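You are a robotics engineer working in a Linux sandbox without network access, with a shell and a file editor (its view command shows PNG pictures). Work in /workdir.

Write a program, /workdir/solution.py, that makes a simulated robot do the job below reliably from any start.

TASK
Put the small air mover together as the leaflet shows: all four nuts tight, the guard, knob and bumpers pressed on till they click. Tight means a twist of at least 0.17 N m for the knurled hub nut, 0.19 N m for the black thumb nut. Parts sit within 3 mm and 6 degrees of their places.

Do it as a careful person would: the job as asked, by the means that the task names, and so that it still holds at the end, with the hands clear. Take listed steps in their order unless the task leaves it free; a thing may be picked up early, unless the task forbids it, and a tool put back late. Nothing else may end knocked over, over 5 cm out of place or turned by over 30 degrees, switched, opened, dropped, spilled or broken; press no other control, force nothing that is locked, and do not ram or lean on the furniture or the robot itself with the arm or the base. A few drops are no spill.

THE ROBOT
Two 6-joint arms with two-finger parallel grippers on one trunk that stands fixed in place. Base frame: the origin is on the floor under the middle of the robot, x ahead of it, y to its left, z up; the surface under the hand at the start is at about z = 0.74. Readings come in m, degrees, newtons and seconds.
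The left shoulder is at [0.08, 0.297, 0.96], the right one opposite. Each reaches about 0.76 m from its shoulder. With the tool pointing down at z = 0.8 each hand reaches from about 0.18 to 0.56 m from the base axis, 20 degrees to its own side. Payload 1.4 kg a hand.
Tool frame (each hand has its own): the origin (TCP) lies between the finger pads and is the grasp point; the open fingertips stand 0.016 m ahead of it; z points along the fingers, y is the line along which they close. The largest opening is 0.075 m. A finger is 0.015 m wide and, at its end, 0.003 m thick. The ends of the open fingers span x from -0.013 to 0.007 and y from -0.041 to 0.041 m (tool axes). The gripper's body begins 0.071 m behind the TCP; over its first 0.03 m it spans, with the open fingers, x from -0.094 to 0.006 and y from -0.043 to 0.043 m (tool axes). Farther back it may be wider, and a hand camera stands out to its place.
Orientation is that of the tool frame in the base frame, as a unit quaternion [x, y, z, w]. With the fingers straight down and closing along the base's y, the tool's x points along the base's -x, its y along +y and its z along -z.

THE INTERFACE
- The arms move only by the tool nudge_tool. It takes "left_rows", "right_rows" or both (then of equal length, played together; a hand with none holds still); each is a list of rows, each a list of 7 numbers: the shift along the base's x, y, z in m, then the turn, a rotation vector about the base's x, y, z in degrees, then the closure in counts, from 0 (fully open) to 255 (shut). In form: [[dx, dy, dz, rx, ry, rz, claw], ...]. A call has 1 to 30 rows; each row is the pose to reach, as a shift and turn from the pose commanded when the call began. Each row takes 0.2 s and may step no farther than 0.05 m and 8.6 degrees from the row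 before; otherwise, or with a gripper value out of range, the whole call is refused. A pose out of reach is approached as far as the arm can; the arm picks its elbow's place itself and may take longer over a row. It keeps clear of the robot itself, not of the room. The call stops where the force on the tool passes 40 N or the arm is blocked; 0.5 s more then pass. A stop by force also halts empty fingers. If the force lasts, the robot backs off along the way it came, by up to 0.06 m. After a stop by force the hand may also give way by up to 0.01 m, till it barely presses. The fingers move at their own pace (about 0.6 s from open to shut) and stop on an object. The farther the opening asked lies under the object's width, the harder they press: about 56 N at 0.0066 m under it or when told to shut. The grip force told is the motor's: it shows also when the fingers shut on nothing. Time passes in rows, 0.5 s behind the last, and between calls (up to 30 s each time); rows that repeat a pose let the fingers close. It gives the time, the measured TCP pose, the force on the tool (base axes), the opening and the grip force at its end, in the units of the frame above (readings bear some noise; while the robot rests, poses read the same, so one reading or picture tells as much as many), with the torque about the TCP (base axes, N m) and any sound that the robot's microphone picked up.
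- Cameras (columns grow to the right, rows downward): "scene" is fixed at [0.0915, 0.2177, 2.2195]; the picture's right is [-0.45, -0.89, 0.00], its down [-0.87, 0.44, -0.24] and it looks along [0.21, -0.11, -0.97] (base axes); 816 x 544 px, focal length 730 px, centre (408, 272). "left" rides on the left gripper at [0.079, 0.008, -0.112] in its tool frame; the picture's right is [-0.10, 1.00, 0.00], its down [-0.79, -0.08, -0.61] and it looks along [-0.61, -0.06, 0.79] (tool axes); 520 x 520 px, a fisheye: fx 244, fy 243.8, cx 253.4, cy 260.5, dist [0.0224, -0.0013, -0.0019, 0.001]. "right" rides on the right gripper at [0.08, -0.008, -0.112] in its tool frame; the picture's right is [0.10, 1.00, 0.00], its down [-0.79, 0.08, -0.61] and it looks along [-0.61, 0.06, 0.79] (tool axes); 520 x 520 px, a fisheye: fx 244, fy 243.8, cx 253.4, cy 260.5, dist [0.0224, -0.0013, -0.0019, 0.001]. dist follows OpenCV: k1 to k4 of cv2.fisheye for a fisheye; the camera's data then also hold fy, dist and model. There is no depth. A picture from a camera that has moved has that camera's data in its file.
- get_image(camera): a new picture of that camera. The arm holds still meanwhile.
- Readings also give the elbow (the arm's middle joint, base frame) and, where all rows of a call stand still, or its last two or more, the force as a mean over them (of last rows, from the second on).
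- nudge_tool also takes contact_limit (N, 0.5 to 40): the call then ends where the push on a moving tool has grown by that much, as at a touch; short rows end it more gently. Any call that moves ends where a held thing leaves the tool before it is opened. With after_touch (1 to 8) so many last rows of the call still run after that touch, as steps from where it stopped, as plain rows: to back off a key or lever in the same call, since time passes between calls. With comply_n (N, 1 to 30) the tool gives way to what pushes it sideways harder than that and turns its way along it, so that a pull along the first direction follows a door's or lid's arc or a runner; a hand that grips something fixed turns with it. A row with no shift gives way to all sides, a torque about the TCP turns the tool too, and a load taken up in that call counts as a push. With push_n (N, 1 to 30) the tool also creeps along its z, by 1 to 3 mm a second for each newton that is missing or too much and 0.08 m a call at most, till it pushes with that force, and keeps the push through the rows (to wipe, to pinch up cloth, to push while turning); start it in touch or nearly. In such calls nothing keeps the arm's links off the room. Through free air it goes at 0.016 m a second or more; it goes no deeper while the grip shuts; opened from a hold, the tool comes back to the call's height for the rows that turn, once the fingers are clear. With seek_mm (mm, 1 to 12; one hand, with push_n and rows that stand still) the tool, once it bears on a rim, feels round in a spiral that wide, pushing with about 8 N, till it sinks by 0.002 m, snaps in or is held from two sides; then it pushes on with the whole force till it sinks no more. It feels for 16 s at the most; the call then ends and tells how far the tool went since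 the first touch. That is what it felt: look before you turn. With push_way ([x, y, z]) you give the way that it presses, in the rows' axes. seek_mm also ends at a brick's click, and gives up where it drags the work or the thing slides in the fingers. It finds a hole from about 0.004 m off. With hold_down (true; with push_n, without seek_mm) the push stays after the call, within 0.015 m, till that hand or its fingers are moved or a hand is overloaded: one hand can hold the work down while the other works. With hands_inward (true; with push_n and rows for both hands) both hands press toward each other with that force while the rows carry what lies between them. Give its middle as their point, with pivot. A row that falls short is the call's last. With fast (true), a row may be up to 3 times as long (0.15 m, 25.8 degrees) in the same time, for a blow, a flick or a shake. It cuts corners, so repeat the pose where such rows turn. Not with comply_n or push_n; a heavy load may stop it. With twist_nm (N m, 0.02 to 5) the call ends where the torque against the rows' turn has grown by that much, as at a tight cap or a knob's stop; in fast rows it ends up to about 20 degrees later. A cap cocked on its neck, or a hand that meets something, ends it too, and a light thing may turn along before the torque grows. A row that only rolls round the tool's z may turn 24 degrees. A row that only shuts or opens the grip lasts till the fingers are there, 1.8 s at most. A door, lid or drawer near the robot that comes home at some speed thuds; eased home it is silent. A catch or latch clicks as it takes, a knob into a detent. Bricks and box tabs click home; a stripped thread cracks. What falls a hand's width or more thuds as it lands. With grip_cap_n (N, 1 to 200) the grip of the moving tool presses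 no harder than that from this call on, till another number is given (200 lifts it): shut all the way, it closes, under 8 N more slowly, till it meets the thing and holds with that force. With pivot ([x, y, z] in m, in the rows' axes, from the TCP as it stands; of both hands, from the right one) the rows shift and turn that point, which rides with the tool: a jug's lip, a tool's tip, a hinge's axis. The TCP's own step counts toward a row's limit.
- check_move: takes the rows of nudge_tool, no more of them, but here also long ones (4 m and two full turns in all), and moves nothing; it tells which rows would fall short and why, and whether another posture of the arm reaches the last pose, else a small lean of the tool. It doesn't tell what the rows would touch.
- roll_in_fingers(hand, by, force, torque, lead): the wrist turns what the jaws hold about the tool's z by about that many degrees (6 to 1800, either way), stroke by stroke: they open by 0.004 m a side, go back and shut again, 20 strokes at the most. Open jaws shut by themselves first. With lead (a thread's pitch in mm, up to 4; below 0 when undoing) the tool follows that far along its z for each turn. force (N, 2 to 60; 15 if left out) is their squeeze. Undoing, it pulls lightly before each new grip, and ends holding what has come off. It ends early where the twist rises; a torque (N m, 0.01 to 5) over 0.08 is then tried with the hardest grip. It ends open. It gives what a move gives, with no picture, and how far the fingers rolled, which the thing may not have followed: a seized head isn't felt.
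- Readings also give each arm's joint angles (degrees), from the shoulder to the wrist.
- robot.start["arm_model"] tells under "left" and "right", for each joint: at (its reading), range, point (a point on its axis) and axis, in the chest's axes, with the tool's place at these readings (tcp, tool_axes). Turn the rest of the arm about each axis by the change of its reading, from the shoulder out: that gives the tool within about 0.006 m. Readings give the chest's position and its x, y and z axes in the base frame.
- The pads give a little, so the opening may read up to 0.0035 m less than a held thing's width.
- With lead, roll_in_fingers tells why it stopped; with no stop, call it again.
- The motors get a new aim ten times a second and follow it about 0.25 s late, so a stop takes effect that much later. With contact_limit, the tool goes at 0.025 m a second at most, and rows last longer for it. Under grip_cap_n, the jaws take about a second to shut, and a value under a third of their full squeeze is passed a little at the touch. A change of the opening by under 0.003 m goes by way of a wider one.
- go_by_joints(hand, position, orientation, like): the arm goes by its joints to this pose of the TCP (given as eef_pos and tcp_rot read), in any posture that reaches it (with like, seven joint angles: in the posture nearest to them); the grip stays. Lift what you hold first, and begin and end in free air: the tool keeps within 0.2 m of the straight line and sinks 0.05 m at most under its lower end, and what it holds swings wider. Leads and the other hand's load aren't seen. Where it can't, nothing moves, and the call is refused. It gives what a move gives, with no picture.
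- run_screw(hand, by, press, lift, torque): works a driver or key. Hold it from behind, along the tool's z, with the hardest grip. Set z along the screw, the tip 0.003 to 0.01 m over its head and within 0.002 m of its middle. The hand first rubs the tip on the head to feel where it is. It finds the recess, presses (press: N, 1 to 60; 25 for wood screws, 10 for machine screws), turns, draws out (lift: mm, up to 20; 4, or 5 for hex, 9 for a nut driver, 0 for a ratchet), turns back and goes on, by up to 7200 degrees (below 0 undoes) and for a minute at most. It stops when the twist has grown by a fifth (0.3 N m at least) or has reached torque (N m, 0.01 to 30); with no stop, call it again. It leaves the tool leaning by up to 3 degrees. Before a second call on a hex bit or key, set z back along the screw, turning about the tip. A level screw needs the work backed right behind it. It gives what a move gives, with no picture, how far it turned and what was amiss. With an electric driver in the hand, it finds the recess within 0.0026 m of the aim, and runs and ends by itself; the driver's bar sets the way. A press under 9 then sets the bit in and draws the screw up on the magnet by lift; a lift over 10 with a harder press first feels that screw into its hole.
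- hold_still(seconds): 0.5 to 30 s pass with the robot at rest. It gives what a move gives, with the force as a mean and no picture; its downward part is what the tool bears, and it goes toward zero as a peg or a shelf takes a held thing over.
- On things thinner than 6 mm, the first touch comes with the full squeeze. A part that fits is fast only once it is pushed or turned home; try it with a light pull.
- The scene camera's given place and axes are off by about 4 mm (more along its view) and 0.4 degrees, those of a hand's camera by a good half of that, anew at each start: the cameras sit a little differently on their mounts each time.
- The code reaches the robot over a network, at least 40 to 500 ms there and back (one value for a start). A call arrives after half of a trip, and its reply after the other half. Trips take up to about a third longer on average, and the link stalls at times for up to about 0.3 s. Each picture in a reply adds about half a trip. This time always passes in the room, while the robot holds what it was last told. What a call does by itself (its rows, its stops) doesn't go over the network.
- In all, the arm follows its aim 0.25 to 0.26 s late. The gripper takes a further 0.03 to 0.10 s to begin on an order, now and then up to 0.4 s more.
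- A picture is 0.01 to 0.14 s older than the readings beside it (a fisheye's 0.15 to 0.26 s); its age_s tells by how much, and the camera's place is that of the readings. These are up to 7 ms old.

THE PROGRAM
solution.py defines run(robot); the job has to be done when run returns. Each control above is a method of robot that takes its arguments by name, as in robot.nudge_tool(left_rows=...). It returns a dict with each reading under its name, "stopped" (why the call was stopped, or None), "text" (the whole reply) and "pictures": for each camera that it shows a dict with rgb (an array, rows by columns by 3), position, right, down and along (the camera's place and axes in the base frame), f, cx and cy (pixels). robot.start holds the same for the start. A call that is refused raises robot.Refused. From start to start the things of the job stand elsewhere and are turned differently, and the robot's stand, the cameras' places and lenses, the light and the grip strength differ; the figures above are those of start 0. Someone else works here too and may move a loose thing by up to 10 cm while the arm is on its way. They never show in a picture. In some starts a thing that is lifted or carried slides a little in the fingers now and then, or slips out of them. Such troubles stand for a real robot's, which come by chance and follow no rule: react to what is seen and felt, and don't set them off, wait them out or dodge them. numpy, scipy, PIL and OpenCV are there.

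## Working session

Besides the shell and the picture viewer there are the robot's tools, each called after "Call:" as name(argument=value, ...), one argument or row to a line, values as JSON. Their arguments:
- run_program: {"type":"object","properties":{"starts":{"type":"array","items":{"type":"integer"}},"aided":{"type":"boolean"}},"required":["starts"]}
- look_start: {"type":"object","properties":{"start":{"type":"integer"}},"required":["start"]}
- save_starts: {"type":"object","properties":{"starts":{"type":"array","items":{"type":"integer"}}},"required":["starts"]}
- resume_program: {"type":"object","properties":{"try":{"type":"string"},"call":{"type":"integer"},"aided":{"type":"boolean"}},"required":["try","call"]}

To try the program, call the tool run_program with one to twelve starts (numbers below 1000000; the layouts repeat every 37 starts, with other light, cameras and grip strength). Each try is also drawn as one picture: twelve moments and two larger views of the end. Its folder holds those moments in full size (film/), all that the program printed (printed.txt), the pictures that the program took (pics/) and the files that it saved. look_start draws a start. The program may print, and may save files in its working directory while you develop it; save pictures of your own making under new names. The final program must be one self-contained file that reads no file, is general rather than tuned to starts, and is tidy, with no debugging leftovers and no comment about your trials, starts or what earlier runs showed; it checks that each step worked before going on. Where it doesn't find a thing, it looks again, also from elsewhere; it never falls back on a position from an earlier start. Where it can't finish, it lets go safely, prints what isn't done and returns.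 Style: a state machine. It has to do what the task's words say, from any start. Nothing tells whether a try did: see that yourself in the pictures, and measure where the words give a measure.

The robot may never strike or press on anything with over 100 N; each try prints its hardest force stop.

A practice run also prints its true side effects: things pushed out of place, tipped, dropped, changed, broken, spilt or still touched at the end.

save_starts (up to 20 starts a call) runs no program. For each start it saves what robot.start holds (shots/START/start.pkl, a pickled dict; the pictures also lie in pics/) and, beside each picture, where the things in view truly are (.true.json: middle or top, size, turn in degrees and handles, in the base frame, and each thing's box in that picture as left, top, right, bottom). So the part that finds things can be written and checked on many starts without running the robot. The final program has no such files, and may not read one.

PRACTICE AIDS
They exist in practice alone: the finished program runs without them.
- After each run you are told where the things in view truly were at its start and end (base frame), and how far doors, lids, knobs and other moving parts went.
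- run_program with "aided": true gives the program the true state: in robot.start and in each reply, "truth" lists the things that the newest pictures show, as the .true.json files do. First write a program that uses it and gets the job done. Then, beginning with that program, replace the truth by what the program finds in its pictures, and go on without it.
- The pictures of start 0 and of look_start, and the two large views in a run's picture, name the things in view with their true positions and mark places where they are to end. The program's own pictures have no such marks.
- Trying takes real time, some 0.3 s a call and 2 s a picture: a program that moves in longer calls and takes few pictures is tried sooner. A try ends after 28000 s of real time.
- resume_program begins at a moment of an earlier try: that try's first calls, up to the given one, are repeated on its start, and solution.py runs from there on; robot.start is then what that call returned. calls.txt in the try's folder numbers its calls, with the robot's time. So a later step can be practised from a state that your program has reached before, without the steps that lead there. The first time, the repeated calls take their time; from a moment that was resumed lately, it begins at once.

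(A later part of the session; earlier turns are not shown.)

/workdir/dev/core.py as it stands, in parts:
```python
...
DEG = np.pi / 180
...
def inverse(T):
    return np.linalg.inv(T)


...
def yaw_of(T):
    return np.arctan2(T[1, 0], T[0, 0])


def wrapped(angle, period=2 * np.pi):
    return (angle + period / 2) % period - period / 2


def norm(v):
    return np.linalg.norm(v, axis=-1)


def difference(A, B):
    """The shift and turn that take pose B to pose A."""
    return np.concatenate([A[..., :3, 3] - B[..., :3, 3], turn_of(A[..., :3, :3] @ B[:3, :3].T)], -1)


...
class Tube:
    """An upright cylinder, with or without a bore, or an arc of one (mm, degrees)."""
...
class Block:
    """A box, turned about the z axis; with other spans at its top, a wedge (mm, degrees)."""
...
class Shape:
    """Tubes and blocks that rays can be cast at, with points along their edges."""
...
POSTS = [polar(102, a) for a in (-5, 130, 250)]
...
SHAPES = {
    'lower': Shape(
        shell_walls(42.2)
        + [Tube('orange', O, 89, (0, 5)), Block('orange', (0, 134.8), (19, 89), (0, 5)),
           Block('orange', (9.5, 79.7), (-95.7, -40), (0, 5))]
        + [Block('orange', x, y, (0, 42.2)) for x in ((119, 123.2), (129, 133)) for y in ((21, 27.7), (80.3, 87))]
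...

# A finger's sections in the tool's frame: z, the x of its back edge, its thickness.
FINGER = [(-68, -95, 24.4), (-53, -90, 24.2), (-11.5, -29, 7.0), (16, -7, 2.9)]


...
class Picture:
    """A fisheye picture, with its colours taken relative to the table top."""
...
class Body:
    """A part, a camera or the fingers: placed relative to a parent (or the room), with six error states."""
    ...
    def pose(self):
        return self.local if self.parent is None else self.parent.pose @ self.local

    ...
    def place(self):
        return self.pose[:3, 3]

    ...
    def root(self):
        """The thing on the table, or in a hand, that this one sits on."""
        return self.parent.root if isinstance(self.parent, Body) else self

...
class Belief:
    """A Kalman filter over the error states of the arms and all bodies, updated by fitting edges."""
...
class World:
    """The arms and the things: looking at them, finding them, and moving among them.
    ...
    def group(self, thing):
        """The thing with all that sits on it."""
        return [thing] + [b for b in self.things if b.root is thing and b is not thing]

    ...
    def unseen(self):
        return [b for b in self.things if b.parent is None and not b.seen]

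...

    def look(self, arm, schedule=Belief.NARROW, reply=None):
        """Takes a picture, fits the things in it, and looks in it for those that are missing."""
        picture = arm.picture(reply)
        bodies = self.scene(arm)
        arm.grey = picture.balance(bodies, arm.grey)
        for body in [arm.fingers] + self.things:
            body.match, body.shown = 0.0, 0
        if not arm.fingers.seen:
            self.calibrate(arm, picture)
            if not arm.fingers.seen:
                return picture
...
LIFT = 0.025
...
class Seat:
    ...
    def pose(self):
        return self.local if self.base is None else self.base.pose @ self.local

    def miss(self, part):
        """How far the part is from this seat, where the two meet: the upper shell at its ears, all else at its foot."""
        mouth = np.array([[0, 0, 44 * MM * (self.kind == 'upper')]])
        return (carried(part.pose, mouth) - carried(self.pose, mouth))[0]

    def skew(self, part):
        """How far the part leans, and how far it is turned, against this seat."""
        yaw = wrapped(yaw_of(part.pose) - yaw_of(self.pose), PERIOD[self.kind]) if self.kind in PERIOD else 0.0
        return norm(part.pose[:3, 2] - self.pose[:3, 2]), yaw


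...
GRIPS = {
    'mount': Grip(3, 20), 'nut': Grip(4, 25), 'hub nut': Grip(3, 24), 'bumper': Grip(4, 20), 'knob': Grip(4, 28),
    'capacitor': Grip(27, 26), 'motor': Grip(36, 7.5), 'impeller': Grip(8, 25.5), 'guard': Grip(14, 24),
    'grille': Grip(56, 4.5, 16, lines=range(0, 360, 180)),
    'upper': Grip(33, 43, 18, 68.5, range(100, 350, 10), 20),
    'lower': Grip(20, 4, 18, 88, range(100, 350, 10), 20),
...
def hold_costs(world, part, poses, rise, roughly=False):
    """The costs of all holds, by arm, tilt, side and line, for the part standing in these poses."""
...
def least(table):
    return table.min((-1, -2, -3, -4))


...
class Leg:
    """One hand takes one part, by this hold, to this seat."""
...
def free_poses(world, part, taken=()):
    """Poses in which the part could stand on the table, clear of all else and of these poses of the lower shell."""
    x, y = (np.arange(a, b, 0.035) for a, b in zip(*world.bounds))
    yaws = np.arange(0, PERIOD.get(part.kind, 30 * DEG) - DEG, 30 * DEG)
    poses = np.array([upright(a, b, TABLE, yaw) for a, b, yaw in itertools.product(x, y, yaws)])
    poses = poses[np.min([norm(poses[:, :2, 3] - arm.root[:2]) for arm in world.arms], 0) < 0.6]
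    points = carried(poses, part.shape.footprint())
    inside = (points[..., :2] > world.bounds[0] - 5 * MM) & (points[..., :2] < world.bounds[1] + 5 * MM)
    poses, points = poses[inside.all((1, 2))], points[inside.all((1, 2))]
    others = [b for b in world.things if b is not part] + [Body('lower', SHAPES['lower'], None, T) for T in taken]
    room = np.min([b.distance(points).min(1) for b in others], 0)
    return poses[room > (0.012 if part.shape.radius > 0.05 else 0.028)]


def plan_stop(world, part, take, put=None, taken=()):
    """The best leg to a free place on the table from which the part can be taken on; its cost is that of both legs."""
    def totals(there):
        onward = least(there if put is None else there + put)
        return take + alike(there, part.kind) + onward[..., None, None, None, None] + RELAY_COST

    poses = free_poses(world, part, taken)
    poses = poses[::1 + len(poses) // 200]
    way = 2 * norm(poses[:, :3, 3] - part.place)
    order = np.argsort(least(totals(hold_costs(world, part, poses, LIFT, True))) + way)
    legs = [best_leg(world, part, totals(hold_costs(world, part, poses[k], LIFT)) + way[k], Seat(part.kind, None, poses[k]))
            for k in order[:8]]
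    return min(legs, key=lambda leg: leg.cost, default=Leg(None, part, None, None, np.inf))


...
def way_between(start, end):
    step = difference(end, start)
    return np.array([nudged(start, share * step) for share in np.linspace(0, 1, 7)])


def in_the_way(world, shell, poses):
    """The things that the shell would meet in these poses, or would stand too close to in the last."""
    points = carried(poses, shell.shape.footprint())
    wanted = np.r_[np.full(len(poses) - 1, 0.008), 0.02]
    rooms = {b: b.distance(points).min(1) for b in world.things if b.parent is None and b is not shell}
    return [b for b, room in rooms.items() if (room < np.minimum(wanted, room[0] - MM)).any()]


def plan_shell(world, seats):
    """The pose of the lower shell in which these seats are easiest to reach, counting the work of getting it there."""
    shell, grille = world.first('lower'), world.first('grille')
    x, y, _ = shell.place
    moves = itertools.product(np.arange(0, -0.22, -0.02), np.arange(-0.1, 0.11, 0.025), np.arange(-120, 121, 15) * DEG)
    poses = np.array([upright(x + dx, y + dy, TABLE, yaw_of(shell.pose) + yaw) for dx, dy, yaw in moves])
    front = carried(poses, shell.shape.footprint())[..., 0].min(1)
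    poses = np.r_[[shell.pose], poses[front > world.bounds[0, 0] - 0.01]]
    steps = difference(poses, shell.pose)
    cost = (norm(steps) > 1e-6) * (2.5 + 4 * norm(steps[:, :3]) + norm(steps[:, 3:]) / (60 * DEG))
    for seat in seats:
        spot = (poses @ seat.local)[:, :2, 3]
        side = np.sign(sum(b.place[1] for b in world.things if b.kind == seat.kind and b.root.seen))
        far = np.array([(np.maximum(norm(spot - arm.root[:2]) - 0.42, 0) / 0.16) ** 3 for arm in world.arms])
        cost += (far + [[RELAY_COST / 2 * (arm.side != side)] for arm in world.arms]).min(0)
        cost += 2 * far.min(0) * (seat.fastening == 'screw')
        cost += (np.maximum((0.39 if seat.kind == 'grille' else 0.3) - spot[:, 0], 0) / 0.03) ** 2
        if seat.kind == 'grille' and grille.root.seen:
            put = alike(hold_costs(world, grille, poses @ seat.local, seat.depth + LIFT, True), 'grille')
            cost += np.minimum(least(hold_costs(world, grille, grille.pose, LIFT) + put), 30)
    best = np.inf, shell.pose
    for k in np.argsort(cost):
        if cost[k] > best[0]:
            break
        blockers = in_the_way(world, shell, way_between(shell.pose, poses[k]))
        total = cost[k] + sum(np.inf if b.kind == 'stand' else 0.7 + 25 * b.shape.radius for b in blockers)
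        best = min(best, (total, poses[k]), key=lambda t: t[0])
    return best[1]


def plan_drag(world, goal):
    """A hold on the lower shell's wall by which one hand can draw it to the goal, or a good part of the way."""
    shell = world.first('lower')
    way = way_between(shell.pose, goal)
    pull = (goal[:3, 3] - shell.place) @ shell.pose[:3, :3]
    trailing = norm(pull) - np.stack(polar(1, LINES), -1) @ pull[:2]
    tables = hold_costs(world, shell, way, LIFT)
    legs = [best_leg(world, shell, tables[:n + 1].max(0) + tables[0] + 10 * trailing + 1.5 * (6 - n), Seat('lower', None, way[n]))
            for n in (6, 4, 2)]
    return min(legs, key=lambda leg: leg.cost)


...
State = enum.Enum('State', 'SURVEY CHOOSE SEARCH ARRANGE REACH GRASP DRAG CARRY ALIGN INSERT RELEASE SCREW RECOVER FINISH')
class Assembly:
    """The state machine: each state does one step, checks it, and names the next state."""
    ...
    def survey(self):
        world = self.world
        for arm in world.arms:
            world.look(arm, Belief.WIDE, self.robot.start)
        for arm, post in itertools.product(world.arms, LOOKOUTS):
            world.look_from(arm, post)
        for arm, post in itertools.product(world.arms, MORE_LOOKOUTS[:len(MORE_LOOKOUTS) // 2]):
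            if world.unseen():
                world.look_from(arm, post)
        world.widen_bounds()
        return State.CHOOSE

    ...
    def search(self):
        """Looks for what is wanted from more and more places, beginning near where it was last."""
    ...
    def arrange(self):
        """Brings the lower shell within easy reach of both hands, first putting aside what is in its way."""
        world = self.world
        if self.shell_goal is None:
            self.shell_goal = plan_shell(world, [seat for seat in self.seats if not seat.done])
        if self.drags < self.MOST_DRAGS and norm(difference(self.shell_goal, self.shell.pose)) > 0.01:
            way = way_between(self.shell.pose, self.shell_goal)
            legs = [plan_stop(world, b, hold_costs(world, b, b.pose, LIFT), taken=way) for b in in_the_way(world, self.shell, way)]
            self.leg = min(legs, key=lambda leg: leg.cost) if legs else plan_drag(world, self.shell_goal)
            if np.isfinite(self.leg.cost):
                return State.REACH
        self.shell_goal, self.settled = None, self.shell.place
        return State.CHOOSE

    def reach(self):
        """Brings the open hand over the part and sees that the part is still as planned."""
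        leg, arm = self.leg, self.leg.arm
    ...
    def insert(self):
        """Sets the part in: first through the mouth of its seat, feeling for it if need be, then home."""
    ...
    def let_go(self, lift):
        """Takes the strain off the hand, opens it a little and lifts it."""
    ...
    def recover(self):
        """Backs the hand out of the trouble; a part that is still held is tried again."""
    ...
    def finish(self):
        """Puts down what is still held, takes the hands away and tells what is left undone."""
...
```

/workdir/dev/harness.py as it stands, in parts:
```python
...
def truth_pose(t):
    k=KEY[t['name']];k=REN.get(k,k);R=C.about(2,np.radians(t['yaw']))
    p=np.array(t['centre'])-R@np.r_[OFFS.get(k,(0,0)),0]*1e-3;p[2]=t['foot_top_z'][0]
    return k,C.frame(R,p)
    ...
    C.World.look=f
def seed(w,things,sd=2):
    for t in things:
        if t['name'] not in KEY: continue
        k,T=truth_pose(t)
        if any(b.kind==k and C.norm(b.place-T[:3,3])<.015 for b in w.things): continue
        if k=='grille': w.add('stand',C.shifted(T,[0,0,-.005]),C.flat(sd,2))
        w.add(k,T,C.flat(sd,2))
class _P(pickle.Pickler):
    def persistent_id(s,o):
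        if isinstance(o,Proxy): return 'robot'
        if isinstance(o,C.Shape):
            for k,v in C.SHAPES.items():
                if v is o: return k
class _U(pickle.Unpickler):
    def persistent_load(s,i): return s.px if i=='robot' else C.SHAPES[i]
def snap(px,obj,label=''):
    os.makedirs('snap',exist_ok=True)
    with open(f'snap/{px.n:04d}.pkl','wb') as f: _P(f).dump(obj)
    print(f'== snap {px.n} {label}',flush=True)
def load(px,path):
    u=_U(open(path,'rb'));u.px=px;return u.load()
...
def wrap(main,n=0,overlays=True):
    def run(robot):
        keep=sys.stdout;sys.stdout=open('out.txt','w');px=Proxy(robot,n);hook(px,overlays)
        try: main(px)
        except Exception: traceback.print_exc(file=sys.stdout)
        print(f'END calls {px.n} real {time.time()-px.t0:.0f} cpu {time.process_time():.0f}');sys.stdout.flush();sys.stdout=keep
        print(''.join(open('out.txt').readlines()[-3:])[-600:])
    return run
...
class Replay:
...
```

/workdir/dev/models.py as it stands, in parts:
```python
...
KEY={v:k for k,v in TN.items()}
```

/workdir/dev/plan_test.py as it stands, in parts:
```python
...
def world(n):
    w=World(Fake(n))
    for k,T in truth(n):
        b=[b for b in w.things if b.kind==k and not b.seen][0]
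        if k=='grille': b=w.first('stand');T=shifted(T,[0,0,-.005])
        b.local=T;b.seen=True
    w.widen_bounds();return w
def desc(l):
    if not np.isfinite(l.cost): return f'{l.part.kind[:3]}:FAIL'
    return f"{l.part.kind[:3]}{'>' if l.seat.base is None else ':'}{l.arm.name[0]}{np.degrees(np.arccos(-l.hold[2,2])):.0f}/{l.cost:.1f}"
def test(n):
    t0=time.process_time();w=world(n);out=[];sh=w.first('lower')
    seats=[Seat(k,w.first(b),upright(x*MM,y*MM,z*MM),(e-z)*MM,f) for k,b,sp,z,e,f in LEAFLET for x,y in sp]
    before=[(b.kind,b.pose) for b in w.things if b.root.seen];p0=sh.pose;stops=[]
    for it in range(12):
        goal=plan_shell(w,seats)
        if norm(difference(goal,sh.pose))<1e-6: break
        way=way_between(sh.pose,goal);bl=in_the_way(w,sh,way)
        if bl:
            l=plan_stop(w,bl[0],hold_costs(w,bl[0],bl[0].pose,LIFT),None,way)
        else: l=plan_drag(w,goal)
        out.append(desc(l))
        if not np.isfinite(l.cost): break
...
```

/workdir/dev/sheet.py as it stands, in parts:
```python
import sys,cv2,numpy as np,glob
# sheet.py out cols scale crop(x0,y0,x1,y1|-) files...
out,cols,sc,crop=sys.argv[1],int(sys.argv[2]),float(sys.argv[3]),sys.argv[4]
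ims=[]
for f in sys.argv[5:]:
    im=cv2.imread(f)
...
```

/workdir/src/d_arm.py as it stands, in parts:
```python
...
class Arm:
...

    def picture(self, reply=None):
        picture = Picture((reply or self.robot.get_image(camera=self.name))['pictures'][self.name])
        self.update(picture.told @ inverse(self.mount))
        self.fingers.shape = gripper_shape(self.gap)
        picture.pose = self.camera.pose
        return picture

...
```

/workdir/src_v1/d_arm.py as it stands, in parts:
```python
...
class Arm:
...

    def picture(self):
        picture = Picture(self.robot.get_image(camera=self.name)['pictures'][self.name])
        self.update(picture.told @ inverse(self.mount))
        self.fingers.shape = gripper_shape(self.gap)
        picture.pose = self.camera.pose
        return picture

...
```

View /workdir/v/a.png

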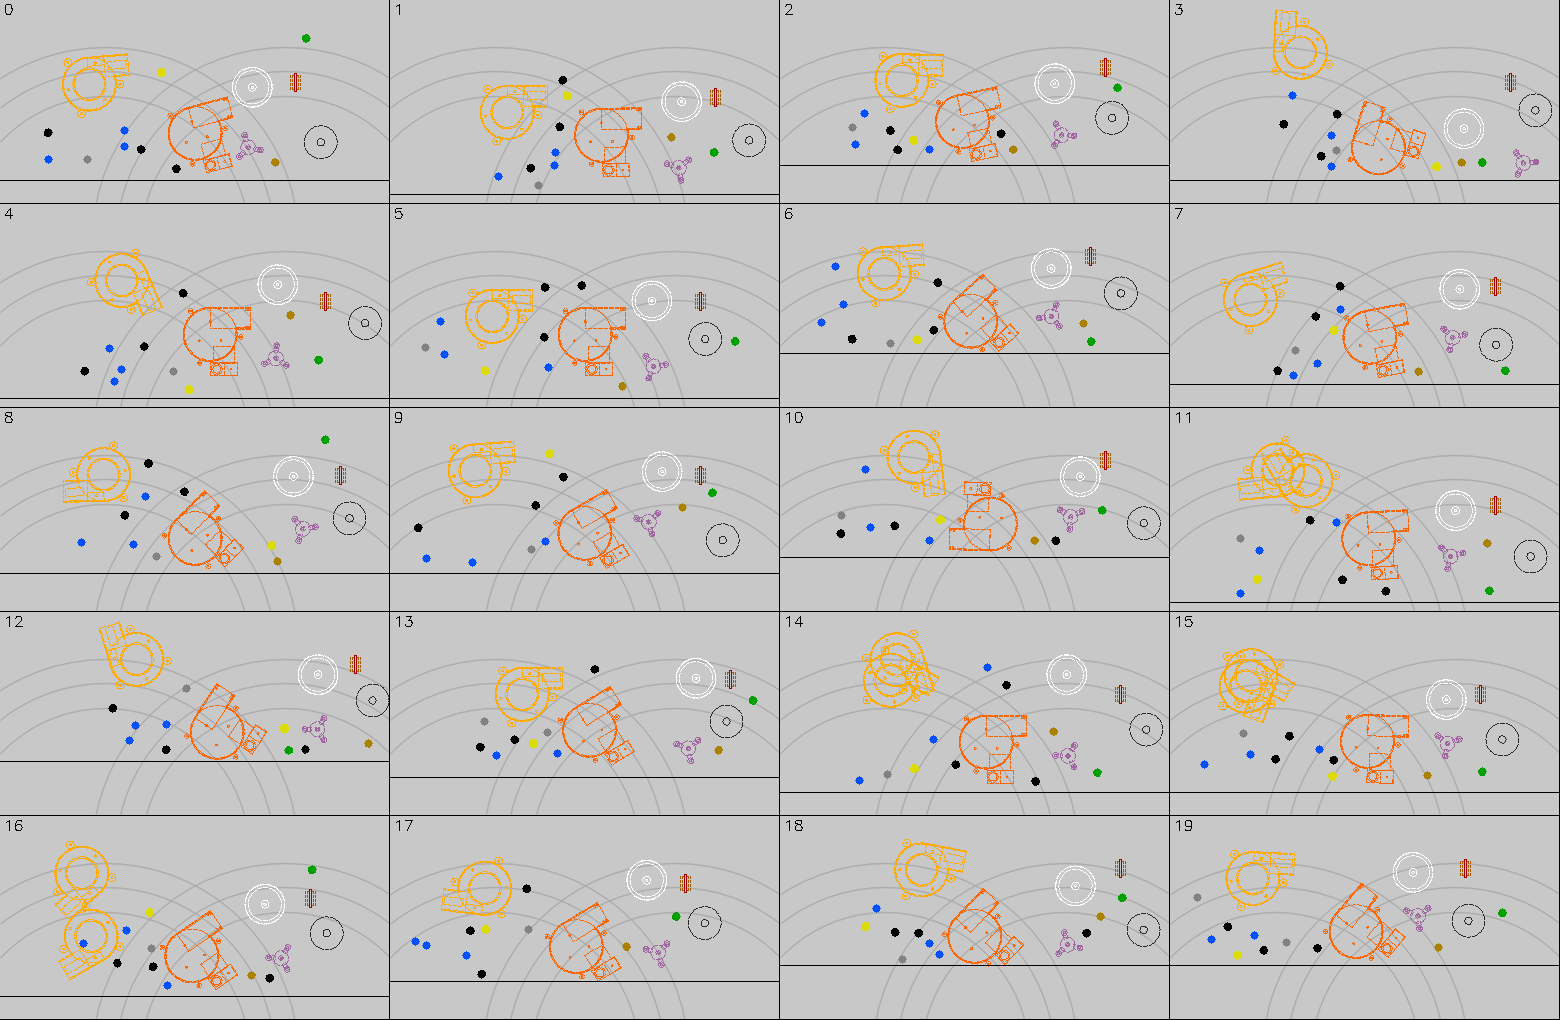

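```bash
cd /workdir/src; python - <<'E'
def sub(f,a,b):
    s=open(f).read();assert s.count(a)==1,(f,a,s.count(a));open(f,'w').write(s.replace(a,b))
sub('b_shapes.py','''}

# A finger's''','''}
CASING = Shape([Tube('orange', O, 91, (0, 91)), Tube('orange', O, 55, (91, 105)), Block('orange', (0, 135), (18, 90), (0, 91)),
                Block('black', (2, 92), (-138, -60), (0, 62))] + [Tube('orange', c, 13, (0, 106)) for c in POSTS])

# A finger's''')
sub('g_plan.py','''def plan_shell(''','''def shut_off(world, shell, pose):
    """The small parts that no hand could get at once the shell stood, closed, in this pose."""
    before = shell.local, shell.shape
    shell.local, shell.shape = pose, CASING
    small = [b for b in world.things if b.parent is None and b.seen and b.shape.radius < 0.032 and b.kind in GRIPS]
    found = [b for b in small if norm(b.place - shell.place) < 0.32 and least(hold_costs(world, b, b.pose, LIFT)) > 8]
    shell.local, shell.shape = before
    return found


def plan_shell(''')
sub('g_plan.py','''        best = min(best, (total, poses[k]), key=lambda t: t[0])
''','''        if total < best[0]:
            stuck = [least(hold_costs(world, b, b.pose, LIFT)) > 12 for b in shut_off(world, shell, poses[k])]
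            best = min(best, (total + len(stuck) + 10 * sum(stuck), poses[k]), key=lambda t: t[0])
''')
sub('h_states.py','''        if self.drags < self.MOST_DRAGS and norm(difference(self.shell_goal, self.shell.pose)) > 0.01:
            way = way_between(self.shell.pose, self.shell_goal)
            legs = [plan_stop(world, b, hold_costs(world, b, b.pose, LIFT), taken=way) for b in in_the_way(world, self.shell, way)]
            self.leg = min(legs, key=lambda leg: leg.cost) if legs else plan_drag(world, self.shell_goal)
            if np.isfinite(self.leg.cost):
                return State.REACH
''','''        way = way_between(self.shell.pose, self.shell_goal)
        blockers = in_the_way(world, self.shell, way)
        legs = (plan_stop(world, b, hold_costs(world, b, b.pose, LIFT), taken=way)
                for b in blockers + shut_off(world, self.shell, self.shell_goal))
        if not blockers and self.drags < self.MOST_DRAGS and norm(difference(way[-1], way[0])) > 0.01:
            legs = itertools.chain(legs, [plan_drag(world, self.shell_goal)])
        self.leg = next((leg for leg in legs if np.isfinite(leg.cost)), None)
        if self.leg:
            return State.REACH
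''')
sub('g_plan.py','''    others = [b for b in world.things if b is not part] + [Body('lower', SHAPES['lower'], None, T) for T in taken]
''','''    others = [b for b in world.things if b is not part] + [Body('lower', CASING, None, T) for T in taken]
''')
sub('g_plan.py','''    poses = free_poses(world, part, taken)
    poses = poses[::1 + len(poses) // 200]
''','''    poses = free_poses(world, part, taken)
    poses = poses[::1 + len(poses) // 200]
    if not len(poses) or not np.isfinite(least(take)):
        return Leg(None, part, None, None, np.inf)
''')
sub('g_plan.py',"    return min(legs, key=lambda leg: leg.cost, default=Leg(None, part, None, None, np.inf))","    return min(legs, key=lambda leg: leg.cost)")
E
cd ../dev; python - <<'E'
s=open('plan_test.py').read()
a=s.index('    for it in range(12):');b=s.index('    t1=time')
s=s[:a]+'''    A=Assembly.__new__(Assembly);A.world=w;A.shell=sh;A.seats=seats;A.shell_goal=None;A.drags=0
    for it in range(12):
        if A.arrange()!=State.REACH: break
        l=A.leg;out.append(desc(l));l.part.local=l.seat.pose
        if l.part is sh: A.shell_goal=None;A.drags+=1
'''+s[b:]
open('plan_test.py','w').write(s)
s=open('harness.py').read()
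a=s.index('def seed(');b=s.index('class _P(')
s=s[:a]+s[b:]
s=s.replace('''            for k,v in C.SHAPES.items():''','''            if o is C.CASING: return 'casing'
            for k,v in C.SHAPES.items():''')
s=s.replace("return s.px if i=='robot' else C.SHAPES[i]","return s.px if i=='robot' else C.CASING if i=='casing' else C.SHAPES[i]")
s=s.replace("    print(f'== snap {px.n} {label}',flush=True)\n","")
s+='''
def start_no():
    import re
    m=re.search(r'start(\\d+)',os.getcwd());return int(m.group(1)) if m else -1
def true_of(px,body):
    c=[truth_pose(t)+(t,) for t in px.truth or [] if t['name'] in KEY];c=[(C.norm(T[:3,3]-body.place),T,t) for k,T,t in c if k==body.kind]
    return min(c,key=lambda c:c[0])[1:] if c else (None,None)
class Dev(C.Assembly):
    limit=1e9;skip=False
    def step(s,state):
        px=s.robot;S=C.State
        if state in(S.CHOOSE,S.ALIGN,S.SCREW): snap(px,(s,state))
        if px.last['clock']>s.limit and state==S.CHOOSE: print('@ LIMIT');return S.FINISH
        before=s.troubles[s.seat];seat=s.seat;n0=px.n;t0=px.last['clock'];c0=time.process_time()
        new=super().step(state)
        l=s.leg;txt=''
        if state==S.SURVEY: txt=f"unseen {[b.kind for b in s.world.unseen()]} bounds {s.world.bounds.ravel()}"
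        elif new==S.REACH: txt=f"{l.part.kind} {l.arm.name[0]}{np.degrees(np.arccos(-l.hold[2,2])):.0f} cost {l.cost:.1f} from {l.part.place[:2]} to {'seat' if l.seat.base else l.seat.pose[:2,3]} dyaw {np.degrees(C.wrapped(C.yaw_of(l.seat.pose)-C.yaw_of(l.part.pose))):.0f}"
        elif state==S.GRASP: txt=f"gap {s.arm.gap*1e3:.1f}"
        elif state==S.DRAG: d=C.difference(s.shell.pose,l.seat.pose);txt=f"off {d[:2]*1e3} {np.degrees(d[5]):.0f} seen {s.shell.seen} m{s.shell.match:.2f}"
        elif state in(S.ALIGN,S.INSERT,S.RELEASE): txt=f"miss {l.seat.miss(l.part)*1e3} skew {np.degrees(l.seat.skew(l.part))} m{l.part.match:.2f}/{l.part.shown}"
        elif state==S.SCREW: txt=f"turned {seat.turned:.0f} z {seat.miss(seat.part)[2]*1e3:.1f} m{seat.part.match:.2f}"
        if state in(S.RELEASE,S.SCREW):
            p=seat.part if state==S.SCREW else l.part;T,t=true_of(px,p);L,_=true_of(px,s.shell)
            if T is not None and L is not None: X=C.inverse(L)@T;txt+=f" TRUE {X[:3,3]*1e3} yaw {np.degrees(C.yaw_of(X)):.0f} tilt {t['tilt']}"
        bad=s.troubles[seat]>before
        print(f"@ {n0}-{px.n} t{t0:.0f}+{px.last['clock']-t0:.0f} cpu{time.process_time()-c0:.0f} {s.seat.kind} {state.name}{' BAD' if bad else ''} {txt}",flush=True)
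        if s.skip and bad and state==S.RELEASE and seat.fastening=='press' and l.part.root.seen: seat.part,seat.done=l.part,True;return S.CHOOSE
        if s.skip and new==S.FINISH and state!=S.FINISH and not all(x.done for x in s.seats) and seat.kind not in('mount','motor','impeller','upper'):
            print('@ SKIP',seat.kind)
            if s.arm.held:
                s.troubles[seat]=0
                try: s.recover()
                except C.Trouble: pass
                s.finish()
                if s.arm.held: return None
            else: s.let_go(.04)
            seat.done=True;return S.CHOOSE
        return new
'''
open('harness.py','w').write(s)
E
export OMP_NUM_THREADS=1 OPENBLAS_NUM_THREADS=1; python build.py; python plan_test.py 13 14 9 10 | sort -n | sed 's#/[0-9.]*##g'
cat > ../solution.py <<'E'
import sys;sys.path.insert(0,'/workdir/dev')
from harness import *
def main(px):
    A=Dev(px);A.skip=True;A.MOST_TROUBLES=2;A.limit=620
    late=start_no() in(1,4,5,0,7,14)
    for s in A.seats:
        if (s.kind in('upper','nut','bumper','guard'))!=late: s.done=True
    if late: A.seats=A.seats[:11]+[A.seats[k] for k in(13,16,11,14,12,15)]
    print(os.getcwd(),late)
    A.run()
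run=wrap(main,0,True)
E
head -3 ../runs/014_start3/printed.txt; python - <<'E'
from harness import *
from core import *
R=Replay('014_start2');w=World(R)
for e in R.L:
    for a in w.arms:
        if a.name in (e['r'].get('pictures') or {}) and e['name'] in('start','get_image'): w.look(a,Belief.WIDE,e['r'])
print([b.kind for b in w.unseen()])
E
python det.py | cut -c1-200
```

```text
9 cpu5 low>l20 [0.50,0.00,-90->0.44,0.00,-60] mou:l20 mou:l0 mou:l20 mot:r10 imp:r30 hub:r10 (r10:200) kno>l52 kno:l20 cap:r20 gri:r30 upp:l20 nut:l38 (r10:200) nut:l10 (l10:190) nut:l10 (l0:200) bum:l20 gua:r10
10 cpu39 hub>r0 mou>l0 nut>r0 low>r30 [0.67,-0.14,178->0.47,-0.09,88] mou:r20 mou:l30 mou:l30 mot:r10 imp:r30 hub:r10 (r10:200) kno>l30 kno:r30 cap:r30 gri:r45 upp:l38 nut:l20 (l20:140) nut:r0 (r0:200) nut>l0 nut:r20 (r30:120) bum:l20 gua:r10
13 cpu60 nut>r45 low>r20 [0.51,-0.12,-89->0.45,-0.09,-29] mou:l20 mou:l20 mot:r0 imp:r30 hub:r10 (r10:170) kno:r30 cap:r30 gri:r38 upp:l20 nut:r30 (r10:190) nut:l10 (r10:190) nut:l30 (r0:190) bum>l20 bum:r20 bum:r0 gua:r10
14 cpu22 low>r20 [0.47,-0.09,-90->0.43,-0.04,-90] mou:l20 mou>r52 mou:l10 mou:l10 mot:r10 imp:r30 hub:r10 (r10:190) kno:l0 cap:r0 gri:r30 upp>l38 upp:l20 nut:r0 (r0:200) nut:l30 (l30:140) nut:r30 (r0:200) bum:l30 gua:r10
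  #22 t35 r 11r [ 139.99 -254.88   -9.89] 35d c0.0  -> [ 496.4 -504.4  922.9] F[ 1.3 -0.4  0.5] Mz0.05 g75.1/0  
  #24 t37 r 9r [-228.2   29.3   40. ] 21d c0.0  -> [ 267.3 -475.   960.6] F[ 3.  -2.7  0.6] Mz-0.02 g75.1/0  
END calls 25 real 61 cpu 2
[]
014_start1 cpu 46 9 5 3 2 2 2 2 2 1 1 0 0 0 0 | miss [] med 3.4 bad [] 29:2
014_start0 cpu 56 9 7 7 6 5 5 5 5 4 4 2 1 1 1 | miss ['bumper'] med 4.6 bad [] 
014_start2 cpu 71 10 8 6 5 4 3 3 3 5-upp-nut 3 1 0 0 0 | miss [] med 9.6 bad [('lower', 13, 1), ('upper', 19, 2), ('mount', 14, 0), ('nut', 13, 0), ('nut', 17, 0)] 
014_start3 cpu 84 18 11 6 5 5 4 4 4 4 4 3 2 2 2 | miss ['nut', 'motor'] med 2.5 bad [] 
014_start4 cpu 54 8 6 5 2 2 1 1 1 1 1 0 0 0 0 | miss [] med 3.9 bad [] 28:-5
014_start5 cpu 82 12 9 8 7 7 4 4 4 4 4 3 2 1 1 | miss ['motor'] med 4.3 bad [] 27:3
014_start6 cpu 76 13 12 9 8 6 4 4 4 4 4 2 0 0 0 | miss [] med 3.1 bad [] 28:0
014_start7 cpu 38 7 3 2 2 2 2 2 2 2 2 1 0 0 0 | miss [] med 3.4 bad [] 25:-
014_start8 cpu 28 13 10 5 4 4 4 4 4 4 4 2 0 0 0 | miss [] med 5.3 bad [] 28:-4
014_start9 cpu 25 11 10 8 6 5 5 5 4 3 3 1 0 0 0 | miss [] med 2.4 bad [] 
014_start10 cpu 24 17 17 11 9 8 5 5 5 5 5 3 0 0 0 | miss [] med 3.9 bad [] 
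014_start11 cpu 17 9 4 3 2 1 1 1 1 1 1 0 0 0 0 | miss [] med 1.6 bad [] 27:-1
```

```bash
cd /workdir/dev; export OMP_NUM_THREADS=1 OPENBLAS_NUM_THREADS=1; top -bn1 | head -12 | tail -6; rm -f ../tmp/d_*; python det.py 014_start2 | cut -c1-200; ls ../tmp/d_*; python sheet.py ../v/a.png 3 0.5 - $(ls ../tmp/d_* | sed -n '1,2p;7,10p')
```

```text
  PID USER      PR  NI    VIRT    RES    SHR S  %CPU  %MEM     TIME+ COMMAND
    1 root      10 -10   67676  13180   9816 S   0.0   0.3   0:46.80 process_a+
    2 root      20   0       0      0      0 S   0.0   0.0   0:00.00 kthreadd
    3 root      20   0       0      0      0 S   0.0   0.0   0:00.00 pool_work+
    4 root       0 -20       0      0      0 I   0.0   0.0   0:00.00 kworker/R+
    5 root       0 -20       0      0      0 I   0.0   0.0   0:00.00 kworker/R+
014_start2 cpu 44 10 8 6 5 4 3 3 3 5-upp-nut 3 1 0 0 0 | miss [] med 9.6 bad [('lower', 13, 1), ('upper', 19, 2), ('mount', 14, 0), ('nut', 13, 0), ('nut', 17, 0)] 
../tmp/d_00l.jpg
../tmp/d_00r.jpg
../tmp/d_03l.jpg
../tmp/d_05l.jpg
../tmp/d_07l.jpg
../tmp/d_09l.jpg
../tmp/d_11l.jpg
../tmp/d_13l.jpg
../tmp/d_15r.jpg
../tmp/d_17r.jpg
../tmp/d_19r.jpg
../tmp/d_21r.jpg
../tmp/d_23r.jpg
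../tmp/d_25r.jpg
```

View /workdir/v/a.png

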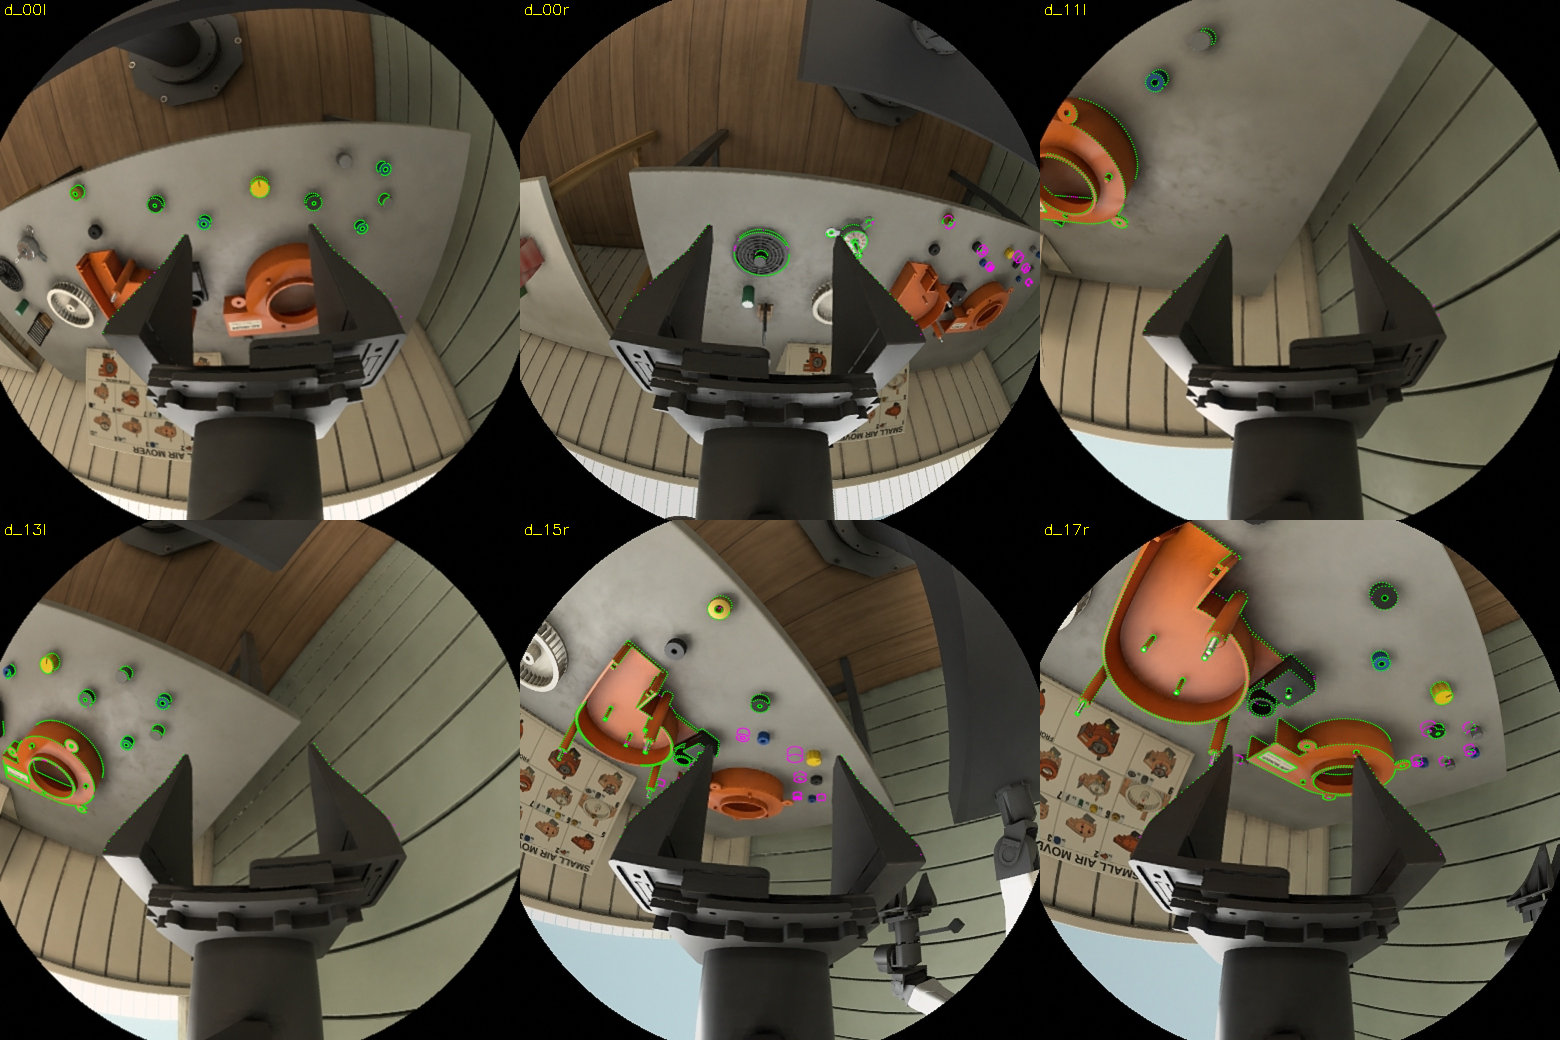

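```bash
cd /workdir/dev; export OMP_NUM_THREADS=1 OPENBLAS_NUM_THREADS=1; cat > t14.py <<'E'
from harness import *
from core import *
def go(f,skip):
    R=Replay(f);w=World(R)
    for e in R.L:
        for a in w.arms:
            if a.name in (e['r'].get('pictures') or {}) and e['name'] in('start','get_image'):
                if skip and e['n']==0 and a.name=='right': continue
                w.look(a,Belief.WIDE,e['r'])
                if a.name=='right' or e['n']==13: print(e['n'],a.name[0],a.errors[:9]/DEG,a.errors[9:12]*1e3,'sd',np.sqrt(np.diag(w.belief.P)[a.slot][:6])/DEG,[b.kind[:3] for b in w.things if b.match>.5])
go('014_start2',0);go('014_start2',1)
E
time python t14.py
```

```text
0 r [ 0.   -0.28 -0.28 -3.12 -0.9   0.12 -0.03 -0.29  0.  ] [-12.78   9.31   3.71] sd [0.6  0.87 0.87 1.4  0.72 1.44] ['gua', 'mot']
13 l [ 0.23 -0.11  0.28  2.14  2.03 -0.74  0.13 -0.18  0.51] [ 11.   -15.41  -2.04] sd [0.49 0.34 0.63 0.73 0.19 0.29] ['low', 'upp', 'mou', 'bum']
15 r [ 0.45  0.3  -0.3  -1.22  0.89  2.11  0.56 -0.76  2.88] [-14.68   2.75  -3.52] sd [0.57 0.84 0.86 1.29 0.48 0.96] ['low', 'hub', 'nut']
17 r [ 0.22 -0.42  0.69 -1.45  0.    0.9   0.88 -0.51  2.8 ] [-8.81  6.64 -1.98] sd [0.48 0.64 0.76 1.   0.3  0.48] ['low', 'upp', 'kno', 'mou', 'nut', 'nut']
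19 r [ 0.18 -0.11  0.64 -1.68  0.07  0.76  0.72 -0.57  2.74] [-10.22   6.79  -0.16] sd [0.47 0.53 0.75 0.95 0.26 0.35] ['low', 'upp', 'sta', 'cap', 'gri']
21 r [ 1.17 -0.84  0.09  0.37 -0.08  1.12  0.74 -0.85  1.27] [-4.27 -1.18 -8.79] sd [0.45 0.4  0.66 0.78 0.22 0.31] ['low', 'upp', 'imp', 'gua', 'hub', 'mot', 'gri']
23 r [ 1.21 -1.03  0.02  0.66 -0.01  0.83  0.78 -0.82  0.98] [-3.42 -2.01 -9.81] sd [0.44 0.36 0.66 0.77 0.21 0.29] ['low', 'imp', 'gua', 'sta', 'cap', 'gri']
25 r [ 1.13 -0.98  0.18  0.45  0.2   0.87  0.74 -0.7   0.85] [-3.3  -2.07 -8.31] sd [0.44 0.33 0.65 0.76 0.19 0.29] ['low', 'imp', 'gua', 'mot']
13 l [-0.05 -0.06  0.17  2.01  2.04 -0.75  0.09  0.03  0.55] [  6.01 -10.06  -1.59] sd [0.55 0.34 0.63 0.73 0.19 0.29] ['low', 'upp', 'mou']
15 r [ 0.21 -0.32  0.07  0.32 -0.27  1.29 -0.    0.11 -0.03] [ 0.76 -3.27 -3.97] sd [0.52 0.75 0.86 1.21 0.44 0.71] ['low', 'upp', 'imp', 'hub', 'nut', 'nut']
17 r [ 0.39 -0.07  0.45 -0.47 -0.45  0.89  0.08  0.19 -0.11] [-0.4  -3.25 -1.32] sd [0.41 0.62 0.73 0.97 0.31 0.45] ['low', 'upp', 'kno', 'mou', 'nut']
19 r [ 0.38  0.31  0.4  -0.74 -0.34  0.66 -0.15  0.06 -0.12] [-1.81 -4.28  0.55] sd [0.38 0.5  0.73 0.92 0.27 0.35] ['low', 'upp', 'imp', 'sta', 'cap', 'gri']
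21 r [ 0.37  0.05  0.29 -0.57 -0.3   0.59  0.11  0.02 -0.11] [-1.96 -4.42 -0.79] sd [0.37 0.41 0.64 0.81 0.24 0.32] ['low', 'upp', 'imp', 'gua', 'hub', 'nut', 'mot', 'bum', 'gri']
23 r [ 0.38 -0.19  0.32 -0.4  -0.18  0.45  0.19  0.08 -0.1 ] [-1.01 -4.74 -1.39] sd [0.37 0.36 0.63 0.8  0.22 0.3 ] ['low', 'imp', 'gua', 'sta', 'cap', 'gri']
25 r [ 0.28 -0.38  0.47 -0.43  0.1   0.56  0.3   0.07  0.04] [-0.22 -4.79 -1.48] sd [0.37 0.32 0.63 0.78 0.21 0.29] ['low', 'imp', 'gua', 'mot']
real	1m3.355s
user	0m59.750s
sys	0m3.338s
```

```bash
cd /workdir/src; python - <<'E'
def sub(f,a,b):
    s=open(f).read();assert s.count(a)==1,(f,a,s.count(a));open(f,'w').write(s.replace(a,b))
sub('h_states.py','''        for arm in world.arms:
            world.look(arm, Belief.WIDE, self.robot.start)
''','')
sub('f_world.py','''    def look(self, arm, schedule=Belief.NARROW, reply=None):''','''    def look(self, arm, schedule=Belief.NARROW):''')
sub('f_world.py','picture = arm.picture(reply)','picture = arm.picture()')
sub('d_arm.py','''    def picture(self, reply=None):
        picture = Picture((reply or self.robot.get_image(camera=self.name))['pictures'][self.name])''','''    def picture(self):
        picture = Picture(self.robot.get_image(camera=self.name)['pictures'][self.name])''')
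sub('g_plan.py',"norm(b.place - shell.place) < 0.32 and least","0 < b.place[0] - shell.place[0] and norm(b.place - shell.place) < 0.32\n             and least")
E
cd ../dev; python build.py; python -m pyflakes core.py 2>/dev/null
```

```text
(no output)
```

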